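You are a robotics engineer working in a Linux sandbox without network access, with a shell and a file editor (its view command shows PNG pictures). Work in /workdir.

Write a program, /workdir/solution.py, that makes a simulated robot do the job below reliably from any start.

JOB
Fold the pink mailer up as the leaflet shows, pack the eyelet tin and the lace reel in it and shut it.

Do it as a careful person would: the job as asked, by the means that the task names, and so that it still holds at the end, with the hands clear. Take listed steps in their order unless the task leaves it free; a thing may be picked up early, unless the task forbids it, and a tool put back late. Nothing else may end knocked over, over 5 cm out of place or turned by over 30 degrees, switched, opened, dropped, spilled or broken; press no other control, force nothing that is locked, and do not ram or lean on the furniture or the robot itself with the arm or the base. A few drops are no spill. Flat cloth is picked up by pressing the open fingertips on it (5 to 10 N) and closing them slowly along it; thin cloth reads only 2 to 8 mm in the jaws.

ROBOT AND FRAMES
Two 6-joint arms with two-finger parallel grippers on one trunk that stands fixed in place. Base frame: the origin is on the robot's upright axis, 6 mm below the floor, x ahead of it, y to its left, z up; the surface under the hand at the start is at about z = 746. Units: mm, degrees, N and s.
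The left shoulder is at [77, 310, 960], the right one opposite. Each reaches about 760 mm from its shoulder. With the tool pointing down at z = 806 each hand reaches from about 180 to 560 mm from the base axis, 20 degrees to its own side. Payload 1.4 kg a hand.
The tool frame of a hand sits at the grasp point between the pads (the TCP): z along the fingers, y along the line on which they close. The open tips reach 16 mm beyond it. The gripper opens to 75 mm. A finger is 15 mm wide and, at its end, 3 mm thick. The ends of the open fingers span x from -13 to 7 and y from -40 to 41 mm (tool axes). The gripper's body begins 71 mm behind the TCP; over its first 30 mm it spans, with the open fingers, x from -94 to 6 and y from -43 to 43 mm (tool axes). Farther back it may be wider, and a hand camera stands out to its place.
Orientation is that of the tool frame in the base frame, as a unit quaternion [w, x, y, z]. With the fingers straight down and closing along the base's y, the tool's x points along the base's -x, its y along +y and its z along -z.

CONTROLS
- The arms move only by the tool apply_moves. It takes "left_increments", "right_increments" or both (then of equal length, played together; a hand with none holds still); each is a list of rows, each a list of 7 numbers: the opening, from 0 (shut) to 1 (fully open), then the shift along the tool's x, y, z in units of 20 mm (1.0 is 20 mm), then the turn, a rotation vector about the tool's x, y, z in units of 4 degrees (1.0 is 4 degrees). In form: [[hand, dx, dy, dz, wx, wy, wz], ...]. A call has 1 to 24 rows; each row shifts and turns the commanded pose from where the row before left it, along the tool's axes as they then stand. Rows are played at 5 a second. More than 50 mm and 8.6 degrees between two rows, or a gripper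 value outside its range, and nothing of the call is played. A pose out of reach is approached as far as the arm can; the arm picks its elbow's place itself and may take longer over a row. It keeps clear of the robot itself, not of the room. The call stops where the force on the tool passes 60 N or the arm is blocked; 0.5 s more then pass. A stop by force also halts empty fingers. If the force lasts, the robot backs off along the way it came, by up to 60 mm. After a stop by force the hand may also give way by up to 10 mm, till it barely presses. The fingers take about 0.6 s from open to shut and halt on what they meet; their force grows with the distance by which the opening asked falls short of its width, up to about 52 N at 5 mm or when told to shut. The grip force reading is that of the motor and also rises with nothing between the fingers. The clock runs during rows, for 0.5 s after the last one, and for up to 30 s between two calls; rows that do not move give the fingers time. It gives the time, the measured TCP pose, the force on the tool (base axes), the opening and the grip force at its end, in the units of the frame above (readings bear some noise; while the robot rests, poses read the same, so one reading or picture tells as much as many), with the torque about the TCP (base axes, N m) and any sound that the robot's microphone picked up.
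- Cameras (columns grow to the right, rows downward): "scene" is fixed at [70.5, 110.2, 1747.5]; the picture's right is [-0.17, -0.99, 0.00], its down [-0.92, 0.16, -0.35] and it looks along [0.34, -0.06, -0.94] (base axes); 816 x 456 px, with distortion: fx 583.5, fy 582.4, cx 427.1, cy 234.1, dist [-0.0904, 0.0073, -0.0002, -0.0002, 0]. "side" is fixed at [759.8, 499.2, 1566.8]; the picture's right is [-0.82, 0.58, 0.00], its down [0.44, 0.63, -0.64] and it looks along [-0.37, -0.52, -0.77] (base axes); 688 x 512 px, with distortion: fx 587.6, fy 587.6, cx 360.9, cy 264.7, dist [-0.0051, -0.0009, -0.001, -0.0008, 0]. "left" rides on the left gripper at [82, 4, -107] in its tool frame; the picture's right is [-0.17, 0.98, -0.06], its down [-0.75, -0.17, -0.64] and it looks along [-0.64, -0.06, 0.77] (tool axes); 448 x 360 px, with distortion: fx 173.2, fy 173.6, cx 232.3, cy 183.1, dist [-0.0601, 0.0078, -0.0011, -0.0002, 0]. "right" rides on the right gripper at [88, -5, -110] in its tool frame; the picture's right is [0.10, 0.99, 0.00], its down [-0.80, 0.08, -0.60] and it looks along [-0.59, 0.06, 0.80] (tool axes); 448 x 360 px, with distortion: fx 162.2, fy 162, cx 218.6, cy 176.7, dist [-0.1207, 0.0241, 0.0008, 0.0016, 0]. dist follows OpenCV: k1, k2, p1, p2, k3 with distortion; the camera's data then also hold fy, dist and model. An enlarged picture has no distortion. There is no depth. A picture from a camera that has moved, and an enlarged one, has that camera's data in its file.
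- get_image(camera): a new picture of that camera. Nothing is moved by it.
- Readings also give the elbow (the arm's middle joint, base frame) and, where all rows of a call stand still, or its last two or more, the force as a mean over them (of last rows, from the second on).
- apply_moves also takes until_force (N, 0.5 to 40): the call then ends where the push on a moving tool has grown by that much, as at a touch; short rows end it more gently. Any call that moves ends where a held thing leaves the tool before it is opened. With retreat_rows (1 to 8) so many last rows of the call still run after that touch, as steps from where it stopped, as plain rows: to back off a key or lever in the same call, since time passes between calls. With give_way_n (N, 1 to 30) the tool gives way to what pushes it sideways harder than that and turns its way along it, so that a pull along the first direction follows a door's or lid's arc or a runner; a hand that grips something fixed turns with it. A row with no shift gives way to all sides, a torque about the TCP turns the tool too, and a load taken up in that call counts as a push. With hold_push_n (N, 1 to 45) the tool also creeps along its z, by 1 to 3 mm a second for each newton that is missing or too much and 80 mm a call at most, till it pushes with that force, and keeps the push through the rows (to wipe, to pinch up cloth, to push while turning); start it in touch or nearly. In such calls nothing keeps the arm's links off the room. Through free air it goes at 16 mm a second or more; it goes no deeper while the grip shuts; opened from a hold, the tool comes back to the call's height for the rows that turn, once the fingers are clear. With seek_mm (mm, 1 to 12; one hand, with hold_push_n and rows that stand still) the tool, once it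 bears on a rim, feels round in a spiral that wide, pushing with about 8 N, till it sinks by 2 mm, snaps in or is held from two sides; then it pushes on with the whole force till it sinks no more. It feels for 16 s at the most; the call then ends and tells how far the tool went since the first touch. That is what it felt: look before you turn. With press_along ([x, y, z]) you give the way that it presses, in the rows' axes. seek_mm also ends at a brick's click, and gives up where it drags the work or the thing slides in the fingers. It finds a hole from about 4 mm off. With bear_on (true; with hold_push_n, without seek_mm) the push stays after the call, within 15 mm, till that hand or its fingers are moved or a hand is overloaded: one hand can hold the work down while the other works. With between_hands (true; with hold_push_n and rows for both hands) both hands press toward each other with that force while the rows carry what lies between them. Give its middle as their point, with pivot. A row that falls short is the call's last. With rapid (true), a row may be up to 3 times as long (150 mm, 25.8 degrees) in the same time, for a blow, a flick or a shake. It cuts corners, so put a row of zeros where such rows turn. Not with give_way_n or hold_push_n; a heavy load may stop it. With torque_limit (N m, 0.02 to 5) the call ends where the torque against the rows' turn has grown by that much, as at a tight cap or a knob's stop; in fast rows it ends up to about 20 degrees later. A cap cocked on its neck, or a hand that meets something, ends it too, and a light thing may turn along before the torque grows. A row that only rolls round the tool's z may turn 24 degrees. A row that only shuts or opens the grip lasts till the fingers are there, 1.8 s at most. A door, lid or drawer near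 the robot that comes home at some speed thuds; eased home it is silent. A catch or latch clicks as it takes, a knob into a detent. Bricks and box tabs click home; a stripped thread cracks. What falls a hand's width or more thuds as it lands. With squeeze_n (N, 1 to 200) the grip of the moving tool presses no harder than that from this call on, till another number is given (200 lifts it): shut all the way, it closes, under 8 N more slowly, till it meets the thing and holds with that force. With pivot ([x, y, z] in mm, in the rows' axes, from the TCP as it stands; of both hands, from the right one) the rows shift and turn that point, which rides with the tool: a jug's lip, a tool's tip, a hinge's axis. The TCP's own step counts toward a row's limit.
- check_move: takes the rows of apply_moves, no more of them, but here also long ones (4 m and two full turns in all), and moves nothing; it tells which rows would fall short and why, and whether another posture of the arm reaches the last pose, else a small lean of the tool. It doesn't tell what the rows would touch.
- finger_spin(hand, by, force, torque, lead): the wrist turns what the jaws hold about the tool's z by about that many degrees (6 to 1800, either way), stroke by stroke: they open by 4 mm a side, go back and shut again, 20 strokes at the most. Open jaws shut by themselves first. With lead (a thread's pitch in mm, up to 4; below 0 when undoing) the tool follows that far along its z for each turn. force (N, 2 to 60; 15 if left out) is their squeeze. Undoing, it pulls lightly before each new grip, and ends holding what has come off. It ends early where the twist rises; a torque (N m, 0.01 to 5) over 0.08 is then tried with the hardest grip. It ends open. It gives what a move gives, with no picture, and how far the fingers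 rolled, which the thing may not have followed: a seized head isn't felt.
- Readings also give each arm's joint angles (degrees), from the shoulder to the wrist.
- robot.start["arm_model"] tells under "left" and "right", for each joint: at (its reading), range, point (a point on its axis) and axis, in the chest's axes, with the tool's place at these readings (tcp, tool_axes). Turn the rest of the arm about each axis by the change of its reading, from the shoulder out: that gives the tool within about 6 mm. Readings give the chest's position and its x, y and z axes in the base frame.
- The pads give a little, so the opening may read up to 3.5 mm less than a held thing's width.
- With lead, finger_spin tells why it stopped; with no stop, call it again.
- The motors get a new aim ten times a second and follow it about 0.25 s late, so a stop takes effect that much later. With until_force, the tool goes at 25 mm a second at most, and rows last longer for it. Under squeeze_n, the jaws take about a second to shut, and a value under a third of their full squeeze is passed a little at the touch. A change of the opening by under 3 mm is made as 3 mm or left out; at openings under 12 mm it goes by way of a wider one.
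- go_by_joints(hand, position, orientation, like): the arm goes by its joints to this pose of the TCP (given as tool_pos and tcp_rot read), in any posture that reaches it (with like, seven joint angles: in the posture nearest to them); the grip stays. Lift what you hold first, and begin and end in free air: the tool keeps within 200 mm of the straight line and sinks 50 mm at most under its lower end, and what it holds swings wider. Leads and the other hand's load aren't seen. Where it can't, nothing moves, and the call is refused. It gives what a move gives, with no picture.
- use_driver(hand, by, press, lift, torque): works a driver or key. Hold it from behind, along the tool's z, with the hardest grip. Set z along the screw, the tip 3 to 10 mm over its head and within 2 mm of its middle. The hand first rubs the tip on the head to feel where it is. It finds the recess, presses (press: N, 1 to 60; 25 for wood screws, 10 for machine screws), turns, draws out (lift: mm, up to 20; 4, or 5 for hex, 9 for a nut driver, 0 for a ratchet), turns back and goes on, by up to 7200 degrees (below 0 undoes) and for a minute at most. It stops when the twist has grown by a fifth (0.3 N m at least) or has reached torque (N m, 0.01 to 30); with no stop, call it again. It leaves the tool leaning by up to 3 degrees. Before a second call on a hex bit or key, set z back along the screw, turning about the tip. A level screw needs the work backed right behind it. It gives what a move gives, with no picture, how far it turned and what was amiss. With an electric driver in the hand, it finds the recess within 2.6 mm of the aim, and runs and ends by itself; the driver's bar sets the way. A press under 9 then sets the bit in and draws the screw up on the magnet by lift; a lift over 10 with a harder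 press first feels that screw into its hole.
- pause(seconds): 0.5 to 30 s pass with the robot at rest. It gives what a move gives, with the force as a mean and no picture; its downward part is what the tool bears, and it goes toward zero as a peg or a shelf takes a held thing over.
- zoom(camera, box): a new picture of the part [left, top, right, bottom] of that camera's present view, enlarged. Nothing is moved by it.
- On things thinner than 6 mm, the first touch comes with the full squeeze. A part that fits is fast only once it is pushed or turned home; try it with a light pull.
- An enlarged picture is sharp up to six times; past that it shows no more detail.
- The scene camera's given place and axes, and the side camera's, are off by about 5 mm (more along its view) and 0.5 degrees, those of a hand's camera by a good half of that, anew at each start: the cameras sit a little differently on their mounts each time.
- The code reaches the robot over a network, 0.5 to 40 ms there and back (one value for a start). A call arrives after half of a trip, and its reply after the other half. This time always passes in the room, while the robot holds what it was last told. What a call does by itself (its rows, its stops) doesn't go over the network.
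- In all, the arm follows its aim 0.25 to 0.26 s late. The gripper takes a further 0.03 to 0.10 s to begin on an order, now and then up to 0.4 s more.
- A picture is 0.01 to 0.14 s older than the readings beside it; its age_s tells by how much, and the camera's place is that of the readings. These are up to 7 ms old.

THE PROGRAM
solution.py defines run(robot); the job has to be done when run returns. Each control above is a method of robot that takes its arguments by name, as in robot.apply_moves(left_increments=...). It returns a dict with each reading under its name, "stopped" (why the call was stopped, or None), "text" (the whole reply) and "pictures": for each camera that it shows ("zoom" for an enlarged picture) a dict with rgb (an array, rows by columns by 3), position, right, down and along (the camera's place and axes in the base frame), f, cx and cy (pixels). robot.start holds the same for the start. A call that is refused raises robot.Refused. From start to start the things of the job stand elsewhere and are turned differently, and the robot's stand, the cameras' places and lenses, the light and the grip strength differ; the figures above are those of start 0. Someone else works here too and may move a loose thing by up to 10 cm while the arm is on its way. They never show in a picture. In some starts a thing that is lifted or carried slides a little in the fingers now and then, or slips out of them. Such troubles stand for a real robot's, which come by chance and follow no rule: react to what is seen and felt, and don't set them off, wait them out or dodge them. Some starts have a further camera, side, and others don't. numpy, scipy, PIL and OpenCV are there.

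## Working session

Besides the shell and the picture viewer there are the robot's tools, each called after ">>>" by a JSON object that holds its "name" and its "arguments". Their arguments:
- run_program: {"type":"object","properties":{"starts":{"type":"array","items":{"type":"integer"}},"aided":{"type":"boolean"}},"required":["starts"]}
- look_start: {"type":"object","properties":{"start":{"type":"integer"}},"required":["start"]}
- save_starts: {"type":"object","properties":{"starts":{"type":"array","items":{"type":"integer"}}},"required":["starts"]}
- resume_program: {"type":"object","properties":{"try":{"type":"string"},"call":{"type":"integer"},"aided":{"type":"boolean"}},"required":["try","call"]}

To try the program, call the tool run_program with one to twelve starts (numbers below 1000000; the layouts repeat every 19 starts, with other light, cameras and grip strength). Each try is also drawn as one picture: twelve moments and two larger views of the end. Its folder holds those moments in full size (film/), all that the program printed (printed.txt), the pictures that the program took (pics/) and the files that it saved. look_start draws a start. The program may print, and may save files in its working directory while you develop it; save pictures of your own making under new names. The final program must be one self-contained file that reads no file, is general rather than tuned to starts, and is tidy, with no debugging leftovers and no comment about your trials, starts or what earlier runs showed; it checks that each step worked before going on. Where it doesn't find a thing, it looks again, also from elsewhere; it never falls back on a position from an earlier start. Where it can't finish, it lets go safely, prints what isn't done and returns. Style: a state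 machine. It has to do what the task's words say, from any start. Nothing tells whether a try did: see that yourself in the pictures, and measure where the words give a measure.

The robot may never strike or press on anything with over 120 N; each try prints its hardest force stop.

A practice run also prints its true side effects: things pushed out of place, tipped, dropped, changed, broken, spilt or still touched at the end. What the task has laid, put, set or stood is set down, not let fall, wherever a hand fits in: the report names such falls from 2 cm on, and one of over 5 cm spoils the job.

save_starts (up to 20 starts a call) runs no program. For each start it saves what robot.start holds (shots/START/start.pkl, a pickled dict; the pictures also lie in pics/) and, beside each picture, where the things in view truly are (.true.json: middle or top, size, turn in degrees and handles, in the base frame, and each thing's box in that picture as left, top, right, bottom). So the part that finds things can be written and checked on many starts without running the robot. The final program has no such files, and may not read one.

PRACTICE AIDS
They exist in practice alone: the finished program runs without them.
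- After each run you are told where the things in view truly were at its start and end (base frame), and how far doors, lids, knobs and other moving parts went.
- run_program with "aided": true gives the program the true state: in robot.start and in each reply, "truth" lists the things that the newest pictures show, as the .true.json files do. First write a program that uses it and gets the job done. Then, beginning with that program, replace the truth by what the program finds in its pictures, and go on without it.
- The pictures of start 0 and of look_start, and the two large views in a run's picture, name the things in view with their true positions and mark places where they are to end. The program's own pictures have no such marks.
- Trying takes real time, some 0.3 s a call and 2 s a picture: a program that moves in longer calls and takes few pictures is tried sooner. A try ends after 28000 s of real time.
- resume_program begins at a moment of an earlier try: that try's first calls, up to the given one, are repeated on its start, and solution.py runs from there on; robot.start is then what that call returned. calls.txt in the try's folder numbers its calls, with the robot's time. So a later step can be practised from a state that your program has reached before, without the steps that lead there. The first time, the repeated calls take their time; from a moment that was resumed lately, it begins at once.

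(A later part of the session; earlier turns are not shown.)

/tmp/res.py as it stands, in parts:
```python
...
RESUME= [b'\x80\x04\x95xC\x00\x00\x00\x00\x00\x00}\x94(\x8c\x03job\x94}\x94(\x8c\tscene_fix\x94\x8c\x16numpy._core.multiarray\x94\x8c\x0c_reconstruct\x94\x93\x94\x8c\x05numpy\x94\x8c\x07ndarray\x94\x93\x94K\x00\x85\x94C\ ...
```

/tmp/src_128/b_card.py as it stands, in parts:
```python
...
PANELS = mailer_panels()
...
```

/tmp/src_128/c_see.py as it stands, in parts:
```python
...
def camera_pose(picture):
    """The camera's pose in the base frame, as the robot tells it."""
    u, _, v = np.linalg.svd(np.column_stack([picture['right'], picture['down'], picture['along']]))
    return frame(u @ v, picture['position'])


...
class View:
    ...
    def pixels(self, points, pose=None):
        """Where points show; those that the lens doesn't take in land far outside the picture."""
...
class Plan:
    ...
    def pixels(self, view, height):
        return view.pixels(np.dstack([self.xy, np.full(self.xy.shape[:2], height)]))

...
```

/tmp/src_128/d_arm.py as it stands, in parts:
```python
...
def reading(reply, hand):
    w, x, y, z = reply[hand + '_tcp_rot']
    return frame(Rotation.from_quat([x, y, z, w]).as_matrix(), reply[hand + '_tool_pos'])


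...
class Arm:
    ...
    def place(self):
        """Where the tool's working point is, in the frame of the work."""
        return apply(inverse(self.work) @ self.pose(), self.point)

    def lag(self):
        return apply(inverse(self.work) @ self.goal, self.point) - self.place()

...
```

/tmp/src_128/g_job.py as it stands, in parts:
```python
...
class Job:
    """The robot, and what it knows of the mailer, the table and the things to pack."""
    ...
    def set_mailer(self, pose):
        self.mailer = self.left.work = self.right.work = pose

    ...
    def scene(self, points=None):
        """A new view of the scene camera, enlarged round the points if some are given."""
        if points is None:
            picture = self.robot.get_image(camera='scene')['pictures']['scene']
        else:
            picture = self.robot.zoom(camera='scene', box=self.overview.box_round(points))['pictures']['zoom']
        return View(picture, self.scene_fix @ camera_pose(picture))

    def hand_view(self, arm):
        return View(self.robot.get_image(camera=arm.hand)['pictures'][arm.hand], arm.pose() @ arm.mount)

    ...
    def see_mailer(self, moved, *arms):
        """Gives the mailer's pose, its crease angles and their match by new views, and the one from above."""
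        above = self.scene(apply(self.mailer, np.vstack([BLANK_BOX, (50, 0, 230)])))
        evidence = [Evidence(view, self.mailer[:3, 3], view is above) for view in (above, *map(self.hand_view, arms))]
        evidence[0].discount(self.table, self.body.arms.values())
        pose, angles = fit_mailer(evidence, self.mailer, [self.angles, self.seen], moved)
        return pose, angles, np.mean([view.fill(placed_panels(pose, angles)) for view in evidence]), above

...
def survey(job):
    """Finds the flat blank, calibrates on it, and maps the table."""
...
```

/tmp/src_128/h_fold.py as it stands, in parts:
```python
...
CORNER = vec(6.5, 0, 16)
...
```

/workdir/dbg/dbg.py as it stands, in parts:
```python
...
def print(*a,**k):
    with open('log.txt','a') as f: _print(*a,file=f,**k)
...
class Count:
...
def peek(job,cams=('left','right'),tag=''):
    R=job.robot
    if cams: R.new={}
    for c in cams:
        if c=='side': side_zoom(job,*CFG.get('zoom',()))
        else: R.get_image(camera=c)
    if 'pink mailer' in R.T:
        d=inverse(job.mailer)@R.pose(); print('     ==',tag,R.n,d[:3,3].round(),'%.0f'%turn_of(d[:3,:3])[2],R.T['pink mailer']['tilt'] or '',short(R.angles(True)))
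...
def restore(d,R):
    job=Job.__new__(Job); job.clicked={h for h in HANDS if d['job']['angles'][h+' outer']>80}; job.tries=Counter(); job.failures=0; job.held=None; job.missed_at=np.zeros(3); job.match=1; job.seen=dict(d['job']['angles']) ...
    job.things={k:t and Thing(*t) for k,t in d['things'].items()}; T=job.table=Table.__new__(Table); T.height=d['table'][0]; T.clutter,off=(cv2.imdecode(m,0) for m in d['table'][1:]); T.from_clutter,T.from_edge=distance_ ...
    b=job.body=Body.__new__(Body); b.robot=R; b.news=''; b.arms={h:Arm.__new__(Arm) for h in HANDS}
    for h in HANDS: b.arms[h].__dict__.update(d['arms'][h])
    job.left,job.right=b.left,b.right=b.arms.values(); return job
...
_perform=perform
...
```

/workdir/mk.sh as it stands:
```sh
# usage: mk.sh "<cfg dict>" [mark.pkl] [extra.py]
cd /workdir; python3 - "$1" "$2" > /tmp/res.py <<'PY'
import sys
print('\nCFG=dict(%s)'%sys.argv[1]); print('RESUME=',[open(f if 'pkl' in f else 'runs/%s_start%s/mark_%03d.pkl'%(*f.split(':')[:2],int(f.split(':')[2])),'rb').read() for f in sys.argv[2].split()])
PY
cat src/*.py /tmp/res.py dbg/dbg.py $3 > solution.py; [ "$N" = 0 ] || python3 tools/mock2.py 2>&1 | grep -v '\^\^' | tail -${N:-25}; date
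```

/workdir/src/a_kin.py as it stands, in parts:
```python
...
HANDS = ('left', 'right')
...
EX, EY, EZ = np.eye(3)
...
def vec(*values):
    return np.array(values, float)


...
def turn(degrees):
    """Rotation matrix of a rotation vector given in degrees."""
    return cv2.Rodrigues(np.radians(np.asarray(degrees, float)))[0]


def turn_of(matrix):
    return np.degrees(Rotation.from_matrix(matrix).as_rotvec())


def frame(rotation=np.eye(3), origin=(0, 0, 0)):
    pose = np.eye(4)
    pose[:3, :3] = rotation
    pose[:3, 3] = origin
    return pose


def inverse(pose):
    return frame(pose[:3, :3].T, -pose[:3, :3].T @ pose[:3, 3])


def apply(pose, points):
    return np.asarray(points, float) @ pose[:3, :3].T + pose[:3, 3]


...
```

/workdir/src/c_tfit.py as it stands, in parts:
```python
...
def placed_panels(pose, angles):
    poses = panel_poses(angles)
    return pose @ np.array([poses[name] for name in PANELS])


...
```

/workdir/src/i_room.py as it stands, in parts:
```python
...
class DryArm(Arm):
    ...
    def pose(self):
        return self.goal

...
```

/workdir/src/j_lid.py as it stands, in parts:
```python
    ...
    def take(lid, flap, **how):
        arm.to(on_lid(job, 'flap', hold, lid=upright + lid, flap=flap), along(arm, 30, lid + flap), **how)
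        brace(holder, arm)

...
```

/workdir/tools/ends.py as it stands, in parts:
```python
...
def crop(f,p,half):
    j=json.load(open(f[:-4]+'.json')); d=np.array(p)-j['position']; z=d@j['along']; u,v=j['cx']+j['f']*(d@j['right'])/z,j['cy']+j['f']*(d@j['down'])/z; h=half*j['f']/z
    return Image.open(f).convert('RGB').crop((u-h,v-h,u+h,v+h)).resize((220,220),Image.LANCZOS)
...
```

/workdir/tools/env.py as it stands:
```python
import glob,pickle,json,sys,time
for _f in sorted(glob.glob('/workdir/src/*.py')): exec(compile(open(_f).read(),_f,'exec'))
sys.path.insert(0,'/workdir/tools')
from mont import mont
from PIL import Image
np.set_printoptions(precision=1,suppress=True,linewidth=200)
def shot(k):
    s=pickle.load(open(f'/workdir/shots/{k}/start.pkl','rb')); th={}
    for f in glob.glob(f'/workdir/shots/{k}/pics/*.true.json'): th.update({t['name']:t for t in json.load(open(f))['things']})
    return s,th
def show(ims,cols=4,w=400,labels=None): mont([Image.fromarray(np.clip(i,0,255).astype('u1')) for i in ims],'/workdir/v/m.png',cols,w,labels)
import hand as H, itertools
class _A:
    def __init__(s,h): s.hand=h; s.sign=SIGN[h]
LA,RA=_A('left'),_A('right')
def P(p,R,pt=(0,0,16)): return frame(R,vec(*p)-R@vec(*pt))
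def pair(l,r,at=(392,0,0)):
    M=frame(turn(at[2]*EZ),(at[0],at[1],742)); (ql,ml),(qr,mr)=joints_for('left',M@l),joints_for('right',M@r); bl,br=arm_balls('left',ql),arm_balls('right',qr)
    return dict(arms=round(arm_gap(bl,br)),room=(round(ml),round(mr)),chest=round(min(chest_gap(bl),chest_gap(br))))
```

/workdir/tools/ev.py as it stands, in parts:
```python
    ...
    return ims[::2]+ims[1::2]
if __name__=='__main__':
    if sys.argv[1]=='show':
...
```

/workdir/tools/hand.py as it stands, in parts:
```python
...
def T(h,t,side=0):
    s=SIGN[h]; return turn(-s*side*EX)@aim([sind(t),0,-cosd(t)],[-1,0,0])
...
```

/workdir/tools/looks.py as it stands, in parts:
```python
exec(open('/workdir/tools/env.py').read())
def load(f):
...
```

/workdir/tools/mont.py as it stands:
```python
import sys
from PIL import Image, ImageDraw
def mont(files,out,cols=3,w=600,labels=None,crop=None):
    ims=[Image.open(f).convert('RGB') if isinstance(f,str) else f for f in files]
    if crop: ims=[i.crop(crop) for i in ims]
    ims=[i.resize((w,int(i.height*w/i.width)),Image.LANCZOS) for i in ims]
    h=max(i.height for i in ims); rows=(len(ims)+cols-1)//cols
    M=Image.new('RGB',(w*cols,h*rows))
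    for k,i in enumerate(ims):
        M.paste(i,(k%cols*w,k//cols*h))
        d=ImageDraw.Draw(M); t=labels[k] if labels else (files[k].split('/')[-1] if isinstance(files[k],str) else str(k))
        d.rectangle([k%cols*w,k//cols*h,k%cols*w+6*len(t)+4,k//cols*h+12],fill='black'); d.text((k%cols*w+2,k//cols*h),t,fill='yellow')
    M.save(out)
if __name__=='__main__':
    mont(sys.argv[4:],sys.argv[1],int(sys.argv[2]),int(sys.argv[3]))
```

>>> {"name": "resume_program", "arguments": {"try": "133_start240", "call": 420, "aided": true}}

```text
start 240: the program ran to its end; ended at 989 s after 9 calls; force stops 0; side effects: mailer left side is still touched; picture: runs/135_start240/film.png
truly, at the start (base frame, mm): pink mailer middle [338.0, -62.0, 732.0], turned -134.0 degrees; eyelet tin middle [591.0, 62.0, 738.0], turned 179.0 degrees; pink mailer inside top [341.0, -65.0, 733.0], turned -134.0 degrees; lace reel middle [296.0, -293.0, 740.0], turned -140.0 degrees; spacer strip middle [371.0, 462.0, 739.0], turned 16.0 degrees; spacer strip middle [399.0, 409.0, 739.0], turned -16.0 degrees; spacer strip middle [387.0, 364.0, 732.0], turned -15.0 degrees; pink mailer right back ear middle [328.0, -185.0, 732.0], turned to 0.0 degrees (shut 90.0, open 0.0); spacer strip middle [423.0, 499.0, 743.0], turned -15.0 degrees; pink mailer right lid wing middle [390.0, -235.0, 732.0], turned to 0.0 degrees (shut 90.0, open 0.0); book page middle [379.0, 266.0, 744.0], turned -105.0 degrees; pink mailer right wall top middle [239.0, -165.0, 732.0], turned to -0.0 degrees (shut 90.0, open 0.0); board rest middle [416.0, 516.0, 736.0], turned 18.0 degrees; pink mailer right inner wall middle [217.0, -189.0, 732.0], turned to -0.0 degrees (shut 90.0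, open 0.0); pink mailer right outer wall middle [263.0, -141.0, 732.0], turned to -0.0 degrees (shut 90.0, open 0.0); spacer strip middle [406.0, 566.0, 743.0], turned -47.0 degrees
truly, at the end (base frame, mm): pink mailer middle [385.0, -41.0, 732.0], turned -87.0 degrees; eyelet tin middle [386.0, -37.0, 741.0], turned 174.0 degrees; pink mailer inside top [389.0, -41.0, 733.0], turned -87.0 degrees; lace reel middle [389.0, -83.0, 743.0], turned 174.0 degrees; pink mailer left wall top middle [381.0, 34.0, 793.0], turned to 94.8 degrees (shut 90.0, open 0.0); pink mailer left outer wall middle [380.0, 37.0, 763.0], turned to 89.6 degrees (shut 90.0, open 0.0); pink mailer left inner wall middle [381.0, 30.0, 763.0], turned to 84.5 degrees (shut 90.0, open 0.0); pink mailer left lid wing middle [409.0, 30.0, 840.0], turned to 84.2 degrees (shut 90.0, open 0.0); pink mailer front wall middle [336.0, -44.0, 762.0], turned to 89.4 degrees (shut 90.0, open 0.0); pink mailer back wall middle [434.0, -38.0, 762.0], turned to 89.5 degrees (shut 90.0, open 0.0); pink mailer lid middle [435.0, -38.0, 840.0], turned to -0.5 degrees (shut 90.0, open 0.0); pink mailer tuck flap middle [411.0, -40.0, 898.0], turned to 67.8 degrees (shut 90.0, open 0.0); pink mailer right lid wing middle [417.0, -103.0, 840.0], turned to 99.0 degrees (shut 90.0, open 0.0); pink mailer right inner wall middle [389.0, -112.0, 763.0], turned to 92.3 degrees (shut 90.0, open 0.0); pink mailer right wall top middle [390.0, -116.0, 793.0], turned to 87.0 degrees (shut 90.0, open 0.0); pink mailer right outer wall middle [390.0, -119.0, 763.0], turned to 89.5 degrees (shut 90.0, open 0.0)
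truly, parts that move: pink mailer right back ear turns from 90 (shut) to 0 (open) degrees: 0 at the start, 0 to 172 on the way, 89.5 at the end; pink mailer right lid wing turns from 90 (shut) to 0 (open) degrees: 0 at the start, 0 to 169 on the way, 99 at the end; pink mailer right wall top turns from 90 (shut) to 0 (open) degrees: -0 at the start, -0 to 98.7 on the way, 87 at the end; pink mailer right inner wall turns from 90 (shut) to 0 (open) degrees: -0 at the start, -0 to 110.1 on the way, 92.3 at the end; pink mailer right outer wall turns from 90 (shut) to 0 (open) degrees: -0 at the start, -0 to 90.7 on the way, 89.5 at the end; pink mailer left inner wall turns from 90 (shut) to 0 (open) degrees: -0 at the start, -0 to 109.5 on the way, 84.5 at the end; pink mailer left wall top turns from 90 (shut) to 0 (open) degrees: -0 at the start, -0 to 95.2 on the way, 94.8 at the end; pink mailer left outer wall turns from 90 (shut) to 0 (open) degrees: -0 at the start, -0 to 91.5 on the way, 89.6 at the end
mailer [395.2 -38.8 726.9] 3.5970973818999252
corner [-6.3 84.8 49.3] cam [ -7.9 236.1  28.3] [372.6 196.3 755.2] z axis [ 0.  -0.9 -0.4]
{'left_tool_pos': [372.1, 51.0, 798.4], 'left_tcp_rot': [0.414, 0.571, 0.596, -0.384], 'left_contact_force': [-2.3, 3.1, 2.3], 'left_torque': [-0.02, 0.03, -0.02], 'left_gripper_width': 53.9, 'left_finger_force': 0.0, 'left_joint angles': [20.0, 33.3, 0.0, 135.8, -34.6, 31.1, -41.1], 'left_elbow': [215.0, 243.9, 1181.1]}
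[]
front=89 back=90 flap=68 lfe=89 lbe=89 lw=84 lo=90 lt=95 li=84 rfe=90 rbe=90 rw=99 ro=90 rt=87 ri=92
```

```bash
cd /workdir && cp v/solution_133.py solution.py; ls runs/135_start240/pics | grep png | tail -9| tr '\n' ' '; python3 tools/mont.py v/m.png 4 450 $(ls runs/135_start240/pics/*.png | tail -9 | head -8); grep -a '^W\|^fit' runs/134_start240/log.txt
```

```text
475_zoom.png 476_zoom.png 477_zoom.png 478_zoom.png 479_zoom.png 480_zoom.png 481_left.png 482_right.png 483_side.png fit left [1.  0.2 0.6 0.4 0.1 0.4 0.2 0.6 1.  0.7 1. ] [-0.6 -0.6  0.9  0.9  0.8  1. ]
fit right [0.2 0.3 0.2 0.1 0.5 0.5 0.2 0.3 0.3 0.3 0.4] [ 0.3 -0.2  0.7 -2.4  1.1  1. ]
W [ 9.8 -1.8 -5.1] [348.5 -60.3 726.9] -43
```

View /workdir/v/m.png

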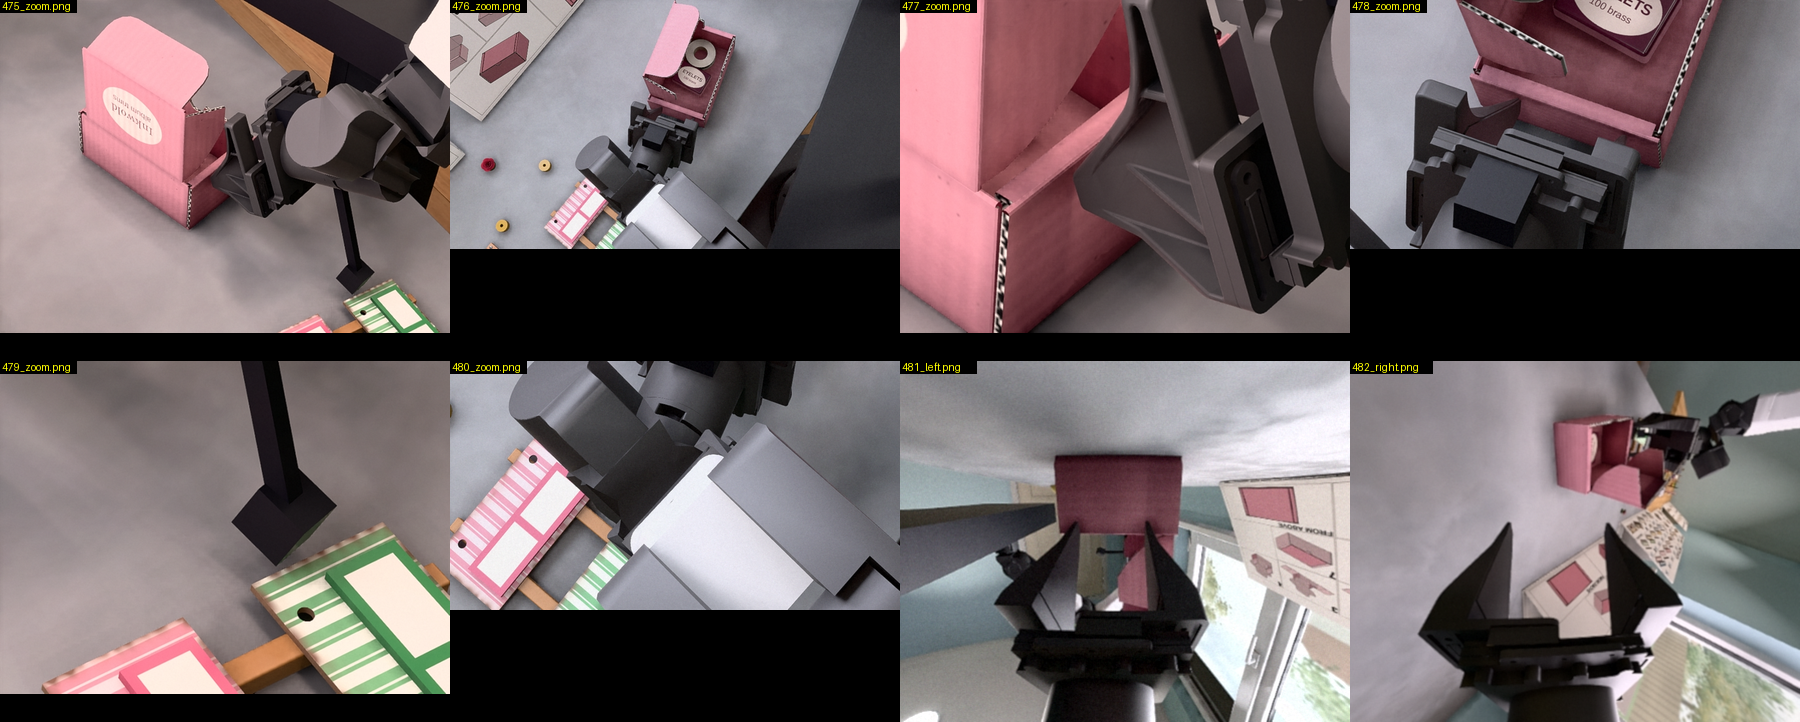

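```bash
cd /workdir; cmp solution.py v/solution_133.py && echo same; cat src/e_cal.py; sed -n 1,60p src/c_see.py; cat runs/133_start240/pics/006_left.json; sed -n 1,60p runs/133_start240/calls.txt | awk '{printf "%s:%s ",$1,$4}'
```

```text
same


# ---------------------------------------------------------------- calibration on the flat blank

# Rows: joint offsets, sag, play under weight, play when driven, the arm's stand, the camera's mount.
ERROR_MEANS = np.array([[0] * 6, [0, 0.045, 0.03, 0.3, 0.2, 0], [0] * 6, [-0.15, -0.03, 0, -0.03, -0.04, -0.04],
                        [0] * 6, [0] * 6])
ERROR_SPREADS = np.array([[3] * 6, [0.05, 0.05, 0.05, 0.3, 0.3, 0.3], [0.1, 0.1, 0.1, 0.2, 0.2, 0.2], [0.1] * 6,
                          [0.7, 0.7, 1, 12, 12, 12], [0.3, 0.3, 0.3, 3, 3, 3]])

# Hand postures and fingertip places (x, y to the hand's side, z) from which a hand's camera sights the blank.
SIGHTINGS = [
    (across, 0, 50, (30, 200, 120)), (across, 30, 25, (70, 130, 90)), (across, 45, 0, (50, 70, 100)),
    (across, 20, -15, (0, 40, 70)), (across, 0, 0, (50, 120, 60)), (across, 5, 10, (-10, 170, 70)),
    (along, 45, 0, (0, 110, 70)), (along, 35, 25, (80, 40, 90)), (along, 30, -10, (-20, 10, 60)),
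    (along, 0, 0, (-50, 30, 70)), (along, 10, 35, (40, 70, 100)),
]


def sight_from_afar(view):
    """Finds the flat blank in a view whose direction is off by several degrees."""
    turns = [view.pose @ frame(turn((x, y, z))) for x in range(-12, 13, 3) for y in range(-12, 13, 3) for z in (-4, 0, 4)]
    view.pose = max(turns, key=lambda pose: rim_contrast(view, pose))
    return sight_flat_blank(view, (14, 8, 5, 3, 2))


def fit_arm(arm, blank, mount, sightings):
    """Fits the arm's errors to camera poses that were sighted on the blank. Also gives the misses in millimetres."""
    def model(x):
        x = ERROR_MEANS + x.reshape(6, 6) * ERROR_SPREADS
        return x[:4], blank @ nudge(x[4]) @ inverse(blank), mount @ nudge(x[5])

    def misses(x):
        errors, stand, camera = model(x)
        steps = [inverse(stand @ chain(arm.hand, q + (errors * causes).sum(0))[0]) @ blank @ seen @ inverse(camera)
                 for q, causes, seen in sightings]
        return np.array([np.r_[step[:3, 3], 3 * turn_of(step[:3, :3])] for step in steps])

    fit = least_squares(lambda x: np.r_[misses(x).ravel(), x / 2], np.zeros(36), loss='soft_l1', max_nfev=25)
    return model(fit.x), np.linalg.norm(misses(fit.x)[:, :3], axis=1)


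def park(body, *arms):
    for arm in arms:
        arm.work = np.eye(4)
        arm.to((230, 430 * arm.sign, 930), DOWN, TIP, pace=40, swing=8)
    body.play()


def sighting_poses(arm, blank):
    """The sighting poses that this arm can take, each brought toward the middle of its reach as far as needed."""
    for posture, first, second, (x, y, z) in SIGHTINGS:
        rotation, place = posture(arm, first, second), apply(blank, (x, y * arm.sign, z))
        for share in np.arange(0, 1, 0.1):
            tip = place + share * (vec(370, 130 * arm.sign, place[2]) - place)
            q, room = arm.joints_at(frame(rotation, tip - rotation @ TIP))
            if room > 6 and chest_gap(arm_balls(arm.hand, q)) > 45:
                yield tip, rotation
                break


def calibrate_arm(body, arm, blank):
    shots = []
    for tip, rotation in list(sighting_poses(arm, blank)):
        arm.to(tip, rotation, TIP, grip=0, pace=40, swing=8)
        arm.to()
        body.play()
        picture = body.robot.get_image(camera=arm.hand)['pictures'][arm.hand]
        mount = inverse(arm.read) @ camera_pose(picture)
        shots.append((*arm.joints(), View(picture, inverse(blank) @ arm.pose() @ arm.mount)))
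    park(body, arm)
    sightings = [(q, causes, view.pose) for q, causes, view in shots if sight_from_afar(view)]
    if len(sightings) >= 6:
        model, misses = fit_arm(arm, blank, mount, sightings)
        if np.median(misses) < 2:
            return model
    raise Trouble(f'the {arm.hand} camera does not find the blank where it lay')


# ---------------------------------------------------------------- pictures

TABLE_HEIGHT = 746


def camera_pose(picture):
    """The camera's pose in the base frame, as the robot tells it."""
    u, _, v = np.linalg.svd(np.column_stack([picture['right'], picture['down'], picture['along']]))
    return frame(u @ v, picture['position'])


def nudge(values):
    return frame(turn(values[:3]), values[3:])


def sample(image, pixels):
    """The image's values at an array of pixels; 0 outside it."""
    grid = np.clip(pixels, -1e4, 1e4).astype('f4').reshape(len(pixels), -1, 2)
    return cv2.remap(image, grid, None, cv2.INTER_LINEAR).reshape(pixels.shape[:-1] + image.shape[2:])


class View:
    """A picture and the pose of its camera."""

    def __init__(self, picture, pose):
        self.pose = pose
        self.rgb = cv2.GaussianBlur(picture['rgb'].astype('f4'), (0, 0), 0.7)
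        self.size = vec(*self.rgb.shape[1::-1])
        self.focal = vec(picture['f'], picture.get('fy', picture['f']))
        self.centre = vec(picture['cx'], picture['cy'])
        self.distortion = picture.get('dist')
        red, green, blue = cv2.split(self.rgb)
        self.pink = red - green + 1.2 * np.minimum(blue - green, 0)

    def pixels(self, points, pose=None):
        """Where points show; those that the lens doesn't take in land far outside the picture."""
        local = apply(inverse(self.pose if pose is None else pose), points)
        flat = local[..., :2] / np.maximum(local[..., 2:], 5)
        if self.distortion is not None:
            k1, k2, p1, p2, k3 = self.distortion
            x, y = flat[..., 0], flat[..., 1]
            r = np.minimum(x * x + y * y, 2.5)
            gain = np.where(r < 2.5, 1 + k1 * r + k2 * r ** 2 + k3 * r ** 3, 3)
            flat = np.stack([x * gain + 2 * p1 * x * y + p2 * (r + 2 * x * x),
                             y * gain + 2 * p2 * x * y + p1 * (r + 2 * y * y)], -1)
        return self.centre + self.focal * flat

    def holds(self, pixels):
        return ((pixels > 1) & (pixels < self.size - 2)).all(-1)

    def box_round(self, points):
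        pixels = self.pixels(points)
        return np.r_[np.maximum(pixels.min(0), 0), np.minimum(pixels.max(0), self.size)].tolist()


class Plan:
    """A grid over a level plane: rows run along x and columns along y."""

{"position": [426.1, 167.0, 917.6], "right": [0.0236, 0.6448, -0.764], "down": [0.7685, 0.477, 0.4263], "along": [0.6393, -0.5972, -0.4843], "f": 182.2, "cx": 230.2, "cy": 182.6, "fy": 182.2, "dist": [-0.094, 0.0323, -0.0015, 0.0008, 0], "model": "radial", "age_s": 0.032}1:apply_moves 2:get_image 3:apply_moves 4:zoom 5:apply_moves 6:get_image 7:apply_moves 8:get_image 9:apply_moves 10:get_image 11:apply_moves 12:get_image 13:apply_moves 14:get_image 15:apply_moves 16:get_image 17:apply_moves 18:get_image 19:apply_moves 20:get_image 21:apply_moves 22:get_image 23:apply_moves 24:get_image 25:apply_moves 26:get_image 27:apply_moves 28:zoom 29:apply_moves 30:get_image 31:apply_moves 32:get_image 33:apply_moves 34:get_image 35:apply_moves 36:get_image 37:apply_moves 38:get_image 39:apply_moves 40:get_image 41:apply_moves 42:get_image 43:apply_moves 44:get_image 45:apply_moves 46:get_image 47:apply_moves 48:get_image 49:apply_moves 50:get_image 51:apply_moves 52:zoom 53:get_image 54:apply_moves 55:zoom 56:get_image 57:get_image 58:apply_moves 59:apply_moves 60:get_image 
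```

>>> {"name": "save_starts", "arguments": {"starts": [240]}}

```text
shots/240: start.pkl, pics/000_scene.true.json, pics/000_right.true.json, pics/000_left.true.json, pics/000_side.true.json
```

```bash
cd /workdir && cat > tools/replaycal.py <<'E'
"""replays the survey of a run from its pictures"""
exec(open('/workdir/tools/env.py').read())
def load(f): return dict(json.load(open(f[:-4]+'.json')),rgb=np.array(Image.open(f).convert('RGB')))
class Rep:
    Refused=FloatingPointError
    def __init__(s,run,k):
        s.start=pickle.load(open(f'/workdir/shots/{k}/start.pkl','rb')); s.r={a:b for a,b in s.start.items() if a!='pictures'}; s.r.update(text='',stopped=None)
        s.files=[f for f in sorted(glob.glob(f'/workdir/runs/{run}_start{k}/pics/*.png')) if '/000_' not in f]
        s.mount={h:inverse(reading(s.start,h))@camera_pose(s.start['pictures'][h]) for h in HANDS}
    def put(s,h,T):
        q=Rotation.from_matrix(T[:3,:3]).as_quat(); s.r=dict(s.r); s.r[h+'_tcp_rot']=[q[3],*q[:3]]; s.r[h+'_tool_pos']=T[:3,3]
    def apply_moves(s,**k):
        for h in HANDS:
            if s.files[0].endswith(h+'.png'): s.put(h,camera_pose(load(s.files[0]))@inverse(s.mount[h]))
        return s.r
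    def get_image(s,camera): f=s.files.pop(0); assert camera in f,f; return dict(s.r,pictures={camera:load(f)})
    def zoom(s,**k): return s.get_image('zoom')
if __name__=='__main__':
  _fit=fit_arm
  def fit_arm(*a):
    m=_fit(*a); print('fit',a[0].hand,len(a[3]),m[1],m[0][0][0]); return m
  for run in ('133','134'):
    R=Rep(run,240); job=Job(R); survey(job); a=job.left
    a.commanded=a.read=reading({'left_tool_pos': [372.1, 51.0, 798.4], 'left_tcp_rot': [0.414, 0.571, 0.596, -0.384]},'left')
    W=job.mailer@inverse(frame(turn(-44*EZ),(338,-62,732))); M=W@frame(turn(3*EZ),(385,-41,732))
    print(run,job.mailer[:3,3],'corner in true box',apply(inverse(M)@a.pose(),CORNER),'box',M[:3,3],turn_of(M[:3,:3])[2])
    pickle.dump((dict(mailer=job.mailer,fix=job.scene_fix,W=W),{h:(x.errors,x.stand,x.mount) for h,x in job.body.arms.items()}),open(f'/tmp/cal{run}.pkl','wb'))
E
python3 tools/replaycal.py
```

```text
fit left 11 [0.8 0.7 0.7 0.3 1.  0.5 0.2 0.4 1.  0.3 1.2] [-0.6 -0.2  0.7  0.9  0.8  0.9]Traceback (most recent call last):
  File "/workdir/tools/replaycal.py", line 23, in <module>
    R=Rep(run,240); job=Job(R); survey(job); a=job.left
                                ~~~~~~^^^^^
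  File "/workdir/src/g_job.py", line 143, in survey
    blank = calibrate(job, rough)
  File "/workdir/src/g_job.py", line 127, in calibrate
    model = calibrate_arm(job.body, arm, blank)
  File "/workdir/src/e_cal.py", line 67, in calibrate_arm
    body.play()
    ~~~~~~~~~^^
  File "/workdir/src/d_arm.py", line 175, in play
    self.check_apart()
    ~~~~~~~~~~~~~~~~^^
  File "/workdir/src/d_arm.py", line 171, in check_apart
    raise Trouble('the arms would meet')
Trouble: the arms would meet
```

```bash
cd /workdir && sed -i 's/^def load(f)/Body.check_apart=lambda s:None\ndef load(f)/' tools/replaycal.py && python3 tools/replaycal.py
```

```text
fit left 11 [0.8 0.7 0.7 0.3 1.  0.5 0.2 0.4 1.  0.3 1.2] [-0.6 -0.2  0.7  0.9  0.8  0.9]
fit right 11 [0.8 0.3 0.4 0.1 0.2 0.7 0.9 0.4 0.5 0.5 0.4] [ 0.2 -0.2  0.7 -2.4  1.1  1. ]
133 [348.5 -60.3 726.9] corner in true box [-5.8 84.6 48.8] box [395.2 -38.8 726.9] 3.5994227947714554
fit left 11 [0.9 0.4 0.6 0.2 0.2 0.5 0.3 0.7 1.  0.8 0.9] [-0.6 -0.4  1.   0.8  0.8  1. ]
fit right 11 [0.8 0.2 0.3 0.2 0.2 0.7 0.9 0.4 0.3 0.6 0.3] [ 0.2 -0.1  0.6 -2.4  1.1  1. ]
134 [348.5 -60.3 726.9] corner in true box [-6.3 84.8 49.4] box [395.2 -38.8 726.9] 3.5970973818999252
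```

```bash
cd /workdir && cat src/c_tfit.py; cat tools/evshow.py
```

```text
# ---------------------------------------------------------------- seeing how the mailer is folded

CUT_POINTS, CUT_NORMALS, CUT_PANELS = blank_rim(1.2)
SLAB_CORNERS = np.vstack(SLABS)
SLAB_PANELS = np.repeat(range(len(SLABS)), [len(slab) for slab in SLABS])
SLAB_ENDS = np.cumsum([len(slab) for slab in SLABS])[:-1]
CREASE_RANGE = {'base': (-2, 90), 'back': (-3, 93), 'lid': (-12, 95), 'outer': (-3, 92), 'top': (-5, 99)}
CREASE_RANGES = np.array([CREASE_RANGE.get(name.split()[-1], (-16, 150)) for name in PANELS])


def placed_panels(pose, angles):
    poses = panel_poses(angles)
    return pose @ np.array([poses[name] for name in PANELS])


def on_panels(poses, points):
    return np.einsum('nij,nj->ni', poses[:, :3, :3], points) + poses[:, :3, 3]


def hidden(points, eye, poses):
    """Which points have a panel between them and the eye."""
    eyes = np.einsum('pi,pij->pj', eye - poses[:, :3, 3], poses[:, :3, :3])[:, None]
    rays = (points - eye) @ poses[:, :3, :3]
    share = -eyes[..., 2] / (rays[..., 2] + 1e-9)
    panels = sample(BLANK_PANELS, np.round(BLANK_PLAN.cells(eyes + share[..., None] * rays)))
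    return ((panels == np.arange(1, len(poses) + 1)[:, None]) & (share > 0) & (share < 0.996)).any(0)


class Evidence:
    """What a view tells of the mailer: where it shows pink card and, from above, the card's fluted cut edges."""

    def __init__(self, view, middle, from_above):
        self.view, self.edges = view, None
        around = Plan(middle[:2] - 260, middle[:2] + 260, 8).pixels(view, middle[2])
        around, (red, green, blue) = around[view.holds(around)], cv2.split(view.rgb)
        grey_red, grey_blue = (np.minimum(green * np.percentile(sample((band + 1) / (green + 1), around), share), 255)
                               for band, share in ((red, 30), (blue, 60)))
        redness = np.log((red + 20) / (grey_red + 20)) + 0.42 * np.log(np.maximum(262 - 1.025 * grey_red, 7) / (262 - red))
        brownness = np.log((grey_blue + 20) / (blue + 20))
        pinkness, light = redness - 4 * np.maximum(brownness - 0.025, 0) - 0.17, green / np.median(sample(green, around))
        shadow_tint = np.clip(pinkness, 0, 0.45 * np.maximum(0.7 - light, 0))
        telling = np.clip(4 * light - 1.2, 0.1, 1) * ~binary_fill_holes(pinkness > 0)
        self.card = np.clip((pinkness - shadow_tint) / 0.08, -telling, 1)
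        self.worth = (1 if from_above else 0.4) * (np.linalg.norm(view.pose[:3, 3] - middle) / view.focal[0]) ** 2
        if from_above:
            self.edges = np.clip(np.sqrt(abs(cv2.cornerMinEigenVal(np.log(green + 25), 5))) / 0.1 - 0.25, -1, 1)

    def discount(self, table, arms):
        """Lets pink on the table's clutter count for nothing, and all that the robot's body and arms hide."""
        view, (others, body, hiding) = self.view, np.zeros((3, *self.card.shape), 'f4')
        pixels = view.pixels(np.insert(TABLE_PLAN.xy[table.from_clutter < -4], 2, table.height, 1))
        others[tuple(pixels[view.holds(pixels), ::-1].astype(int).T)] = 1
        edge = TABLE_PLAN.xy[table.from_edge > 0][:, 0].min()
        before_table = np.insert(vec((edge, 600), (edge, -600), (0, -600), (0, 600)), 2, table.height, 1)
        cv2.fillConvexPoly(body, view.pixels(before_table).astype('i4'), 1)
        for arm in arms:
            for middle, radius in zip(*arm.balls(arm.joints()[0])):
                size = radius * view.focal[0] / np.linalg.norm(middle - view.pose[:3, 3])
                cv2.circle(hiding, view.pixels(middle).astype(int).tolist(), int(size), 1, -1)
        self.card = np.clip(self.card, body - 1, 1 - cv2.dilate(others, disc(2))) * (1 - hiding)
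        self.edges *= 1 - hiding

    def outline(self, poses):
        mask = np.zeros(self.card.shape, 'u1')
        pixels = np.clip(self.view.pixels(on_panels(poses[SLAB_PANELS], SLAB_CORNERS)), -2e3, 2e3)
        for corners in np.split(np.round(16 * pixels).astype('i4'), SLAB_ENDS):
            cv2.fillConvexPoly(mask, cv2.convexHull(corners), 1, shift=4)
        return mask

    def fill(self, poses):
        """How surely there is card all over the outline of these panels, from -1 to 1."""
        return cv2.mean(self.card, self.outline(poses) * (self.card != 0))[0]

    def score(self, poses):
        """How well the view bears these poses of the panels out, in square millimetres of card."""
        mask = self.outline(poses)
        score = self.worth * cv2.mean(self.card, mask)[0] * cv2.countNonZero(mask)
        if self.edges is not None:
            eye, points = self.view.pose[:3, 3], on_panels(poses[CUT_PANELS], CUT_POINTS)
            facing = ((on_panels(poses[CUT_PANELS], CUT_POINTS + CUT_NORMALS) - points) * unit(eye - points)).sum(1)
            points, facing = points[facing > 0], facing[facing > 0]
            pixels = self.view.pixels(points)
            seen = self.view.holds(pixels) & ~hidden(points, eye, poses)
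            pixels, facing = pixels[seen], facing[seen]
            crowd = np.maximum(1 - cdist(pixels, pixels) / 6, 0).sum(1)
            score += 50 * sample(self.edges, pixels) @ (facing / crowd) if seen.any() else 0
        return score


def climb(score, start, spread, rounds):
    """Seeks the highest score near a start: tries points round it, and draws their spread after the best ones."""
    chance, best = np.random.default_rng(0), (score(start), start)
    mean, shape = start, np.diag(spread ** 2)
    for _ in range(rounds):
        steps = chance.multivariate_normal(0 * start, shape, 10)
        tried = sorted(((score(x), x) for x in mean + np.vstack([steps, -steps])), key=lambda pair: -pair[0])
        steps = np.array([x for _, x in tried[:5]]) - mean
        mean, shape = mean + steps.mean(0), 0.72 * shape + 0.04 * steps.T @ steps
        best = max(best, tried[0], key=lambda pair: pair[0])
    return best[1]


def fit_mailer(evidence, pose, guesses, moved):
    """The mailer's pose and crease angles that match the views best, from guesses at the angles.

    The moved creases may be at any angle.
    """
    names = list(PANELS)
    priors = np.array([[0, 0, 0, *map(guess.get, names)] for guess in guesses])
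    middle = on_panels(placed_panels(pose, guesses[0])[SLAB_PANELS], SLAB_CORNERS).mean(0)
    cost = vec(0, 0, 0, *(0.3 if name in moved else 6 for name in names))
    base, back, *free = [3 + names.index(name) for name in ('base', 'back', *moved)]

    def shape(x):
        return frame(origin=(*x[:2], 0)) @ about(middle, x[2] * EZ) @ pose, dict(zip(names, x[3:]))

    def score(x):
        poses = placed_panels(*shape(x))
        overbent = abs(x[3:] - np.clip(x[3:], *CREASE_RANGES.T)).sum() + max(x[base] - x[back] - 3, 0)
        return sum(view.score(poses) for view in evidence) - cost @ np.minimum(abs(x - priors).min(0), 40) - 500 * overbent

    def scan(x, axes, *ranges):
        steps = [np.eye(len(x))[axes].T @ step for step in itertools.product(*ranges)]
        return max([x] + [x + step for step in steps], key=score)

    def refine(x, axes, spread, rounds):
        basis = np.eye(len(x))[axes]
        spreads = spread * np.r_[1, 1, 0.7, [1.5] * (len(axes) - 3)]
        return x + climb(lambda step: score(x + step @ basis), 0 * spreads, spreads, rounds) @ basis

    def locate(prior, yaw, tipped):
        x = np.r_[0, 0, yaw, tipped, prior[4:]]
        for step in (64, 32, 32, 16, 16, 8, 4):
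            x = scan(x, [0, 1, 2], (-step, 0, step), (-step, 0, step), (-step / 2, 0, step / 2))
        return x

    starts = [(priors[0], yaw, 0) for yaw in (-60, 60)]
    for prior in np.unique(priors, axis=0):
        starts += [(prior, 0, share * prior[back]) for share in ((0, 0.5, 1) if 10 < prior[back] < 70 else (0,))]
    x = max(itertools.starmap(locate, starts), key=score)
    for spread in (4, 2):
        for axis in free:
            x = scan(x, [axis], np.arange(-12, 150, 4) - x[axis])
        for pair in itertools.combinations(free, 2) if spread > 2 else ():
            x = scan(x, list(pair), *(np.arange(0, 121, 12) - x[axis] for axis in pair))
        x = scan(x, [base], vec(0, x[back] * (x[back] < 70)) - x[base])
        x = refine(x, sorted({0, 1, 2, back, *free, *[base] * int(x[base] > 5)}), spread, 12)
        for axis in range(4, len(x)):
            x = scan(x, [axis], spread * vec(-7, -5, -3, -2, -1, 1, 2, 3, 5, 7))
    return shape(refine(x, [0, 1, 2] + free, 0.7, 6))
exec(open('/workdir/tools/ev.py').read().split("if __name__")[0])
ims=[]
for a in sys.argv[1:]:
    r,s,n,i=a.split(':'); d=load('runs/%s_start%s/look_%03d.pkl'%(r,s,int(n))); E=evid(d)[int(i)]
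    ims+=[E.view.rgb.astype('u1'),np.dstack([E.card*127+128]*3)]
show(ims,4,280)
```

```bash
cd /workdir && cat > tools/replook.py <<'E'
__name__='x'
exec(open('/workdir/tools/replaycal.py').read())
def short(a,lim=1.5): return ' '.join('%s=%.0f'%(''.join(w[0] for w in k.split()) if ' ' in k else k,a[k]) for k in PANELS if k in a and abs(a[k])>lim)
R=Rep('133',240); job=Job(R); survey(job)
d=pickle.load(open('runs/134_start240/mark_434.pkl','rb'))['job']
job.angles=dict(d['angles']); job.seen=dict(d['angles']); job.set_mailer(d['mailer'])
ALL=sorted(glob.glob('/workdir/runs/133_start240/pics/*.png')); ims=[]; out={}
for n,mv in ((424,['flap']),(432,()),(458,['lid','flap']),(467,()),(477,['lid','flap']),(487,()),(495,()),(508,['lid','flap']),(519,['lid','flap']),(527,()),(535,())):
    R.files=[f for f in ALL if n<=int(f.split('/')[-1][:3])<=n+2]; fs=R.files[:]
    for h,f in zip(HANDS,fs[1:]): R.put(h,camera_pose(load(f))@inverse(R.mount[h]))
    job.body.take(R.r)
    for a in job.body.arms.values(): a.commanded=a.read
    if n in (432,467,495,535): job.set_mailer(frame(origin=(390,-30,job.mailer[2,3])))
    before=(job.mailer,dict(job.angles))
    pose,ang,match,above=job.see_mailer(mv,job.left,job.right); job.set_mailer(pose); job.angles=dict(ang); job.seen=dict(ang)
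    print(n,pose[:2,3],'%.1f'%turn_of(pose[:3,:3])[2],'%.2f'%match,short(ang))
    R.files=fs[:]; views=[job.scene(np.zeros((1,3))),job.hand_view(job.left),job.hand_view(job.right)]
    if n in (432,467):
      for v in views:
        im=v.rgb.astype('u1').copy(); c=v.pixels(apply(pose,(0,0,60))); k=5; im=cv2.resize(im,None,fx=k,fy=k,interpolation=cv2.INTER_CUBIC)
        for T,(*_,o) in zip(placed_panels(pose,ang),PANELS.values()): cv2.polylines(im,[np.round((v.pixels(apply(T,o))+.5)*k).astype('i4')],True,(0,255,0),1)
        ims.append(np.array(Image.fromarray(im).crop([*(c*k-k*110),*(c*k+k*110)])))
show(ims,3,560)
E
python3 tools/replook.py
```

```text
424 [417.2 -25.8] -5.2 0.91 front=88 back=90 flap=54 lfe=101 lbe=87 lw=95 lo=88 lt=90 li=32 rfe=102 rbe=95 rw=106 ro=90 rt=95 ri=11
432 [385.2 -31.9] -0.8 0.90 front=88 back=91 flap=54 lfe=101 lbe=87 lw=95 lo=88 lt=90 li=32 rfe=102 rbe=95 rw=106 ro=90 rt=95 ri=11
458 [418.3  98.3] -12.0 0.85 front=86 back=89 flap=72 lfe=101 lbe=97 lw=85 lo=88 lt=90 li=32 rfe=102 rbe=95 rw=106 ro=90 rt=95 ri=11
467 [396.1 -32.8] 2.0 0.89 front=90 back=89 flap=68 lfe=101 lbe=99 lw=85 lo=86 lt=90 li=32 rfe=102 rbe=95 rw=106 ro=90 rt=95 ri=11
477 [395.7 -39.8] 3.9 0.89 front=90 back=88 flap=69 lfe=101 lbe=103 lw=85 lo=86 lt=90 li=32 rfe=102 rbe=95 rw=106 ro=90 rt=95 ri=11
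487 [ 415.  -102.9] 0.5 0.90 front=88 back=89 flap=69 lfe=101 lbe=103 lw=89 lo=86 lt=90 li=32 rfe=102 rbe=95 rw=106 ro=90 rt=95 ri=11
495 [388.  -19.5] 1.2 0.90 front=88 back=90 flap=65 lfe=101 lbe=103 lw=89 lo=86 lt=90 li=32 rfe=102 rbe=95 rw=108 ro=90 rt=95 ri=11
508 [389.1 -32.5] 3.5 0.89 front=88 back=90 flap=67 lfe=101 lbe=103 lw=89 lo=86 lt=90 li=32 rfe=102 rbe=95 rw=114 ro=90 rt=95 ri=11
519 [391.  -42.2] 5.6 0.90 front=88 back=88 lid=3 flap=68 lfe=101 lbe=103 lw=89 lo=86 lt=90 li=32 rfe=102 rbe=95 rw=114 ro=90 rt=95 ri=11
527 [ 407.2 -104.8] 2.8 0.89 front=88 back=88 lid=3 flap=68 lfe=101 lbe=105 lw=89 lo=88 lt=90 li=32 rfe=102 rbe=95 rw=108 ro=90 rt=95 ri=11
535 [396.1 -45.8] 0.8 0.88 front=88 back=88 lid=3 flap=68 lfe=101 lbe=105 lw=89 lo=86 lt=90 li=32 rfe=102 rbe=95 rw=108 ro=90 rt=95 ri=11
```

View /workdir/v/m.png

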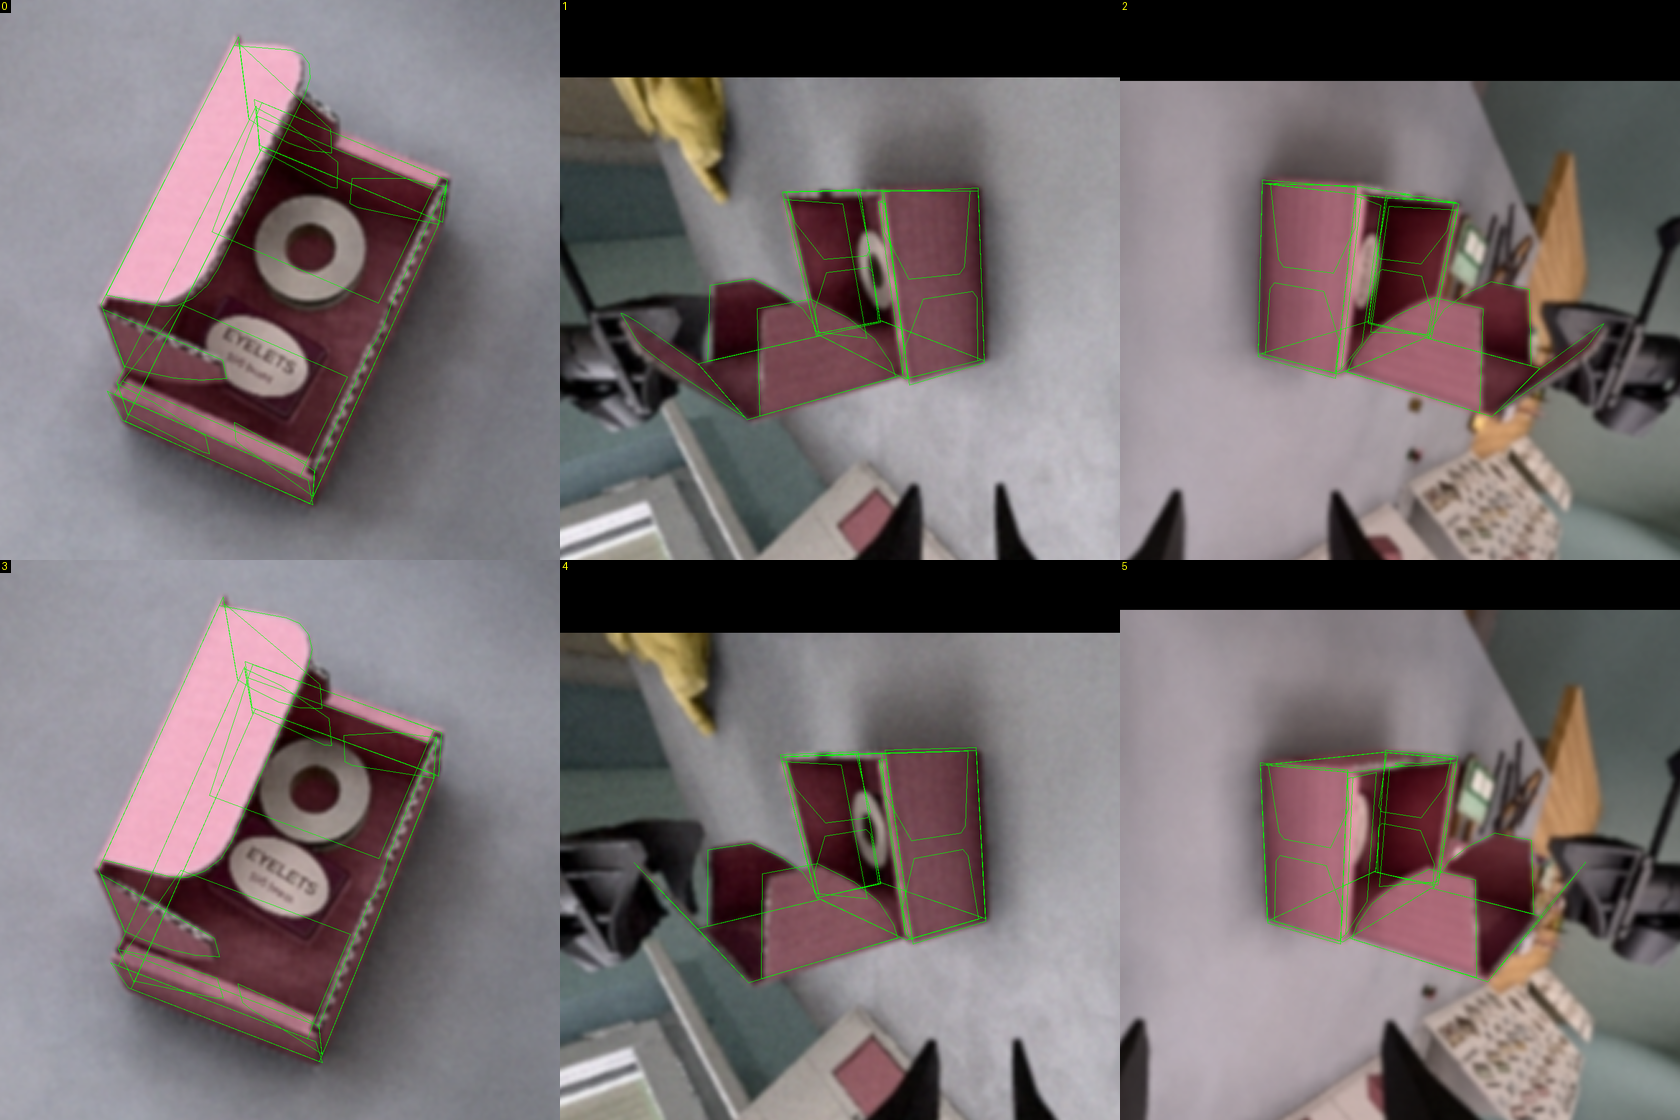

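```bash
cd /workdir
python3 - <<'E'
exec(open('/workdir/tools/env.py').read())
d=pickle.load(open('runs/134_start240/mark_434.pkl','rb')); j,arms=pickle.load(open('/tmp/cal133.pkl','rb'))
for h,(e,s,m) in arms.items(): d['arms'][h].update(errors=e,stand=s,mount=m)
M=frame(turn(-0.8*EZ),(385.2,-31.9,j['mailer'][2,3])); d['job']['mailer']=M
for h in HANDS: d['arms'][h]['work']=M
d['job']['angles'].update(back=91,flap=54); print(d['job']['angles'])
pickle.dump(d,open('v/m389.pkl','wb'))
E
cat > x/t389.py <<'E'

class Mute:
    def __init__(s,R): s.R=R; s.trace=()
    def apply_moves(s,**k): return dict(s.R.start,text='',stopped=None)
_lead=lead
def lead(job,*a):
    R=job.robot
    if job.body.robot is not R:
        job.body.robot=R; R.trace=('side','left'); print('start',job.left.place(),job.right.place(),job.right.lag()); peek(job,('side','left','right','scene'))
        job.scene(apply(job.mailer,vec(0,50,60)+100*np.array([(1,0,0),(-1,0,0),(0,1,0),(0,-1,0)])))
    _lead(job,*a)
def run(robot):
    global JOB
    R=Count(robot); T0=dict(R.T)
    job=restore(pickle.loads(RESUME[0]),R); JOB=job; R.T.update(T0); job.failures=0
    job.body.robot=Mute(R)
    _perform(job,'shut the lid',tuck_flap,['lid','flap'])
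E
N=0 sh mk.sh "zoom=(120,(0,30,70))" "v/m389.pkl" x/t389.py
```

```text
{'base': np.float64(0.0), 'front': np.float64(88.0), 'back': 91, 'lid': np.float64(-1.0334289724183066), 'flap': 54, 'left front ear': np.float64(100.90897789856899), 'left back ear': np.float64(87.12803231342164), 'left wing': np.float64(100.88988334273454), 'left outer': np.float64(88.0), 'left top': np.float64(90.0), 'left inner': np.float64(32.0), 'right front ear': np.float64(102.01053915070268), 'right back ear': np.float64(94.92622625045699), 'right wing': np.float64(101.83681298176168), 'right outer': np.float64(90.47895018702332), 'right top': np.float64(95.3767739124411), 'right inner': np.float64(10.586451537176313)}
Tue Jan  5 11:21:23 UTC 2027
```

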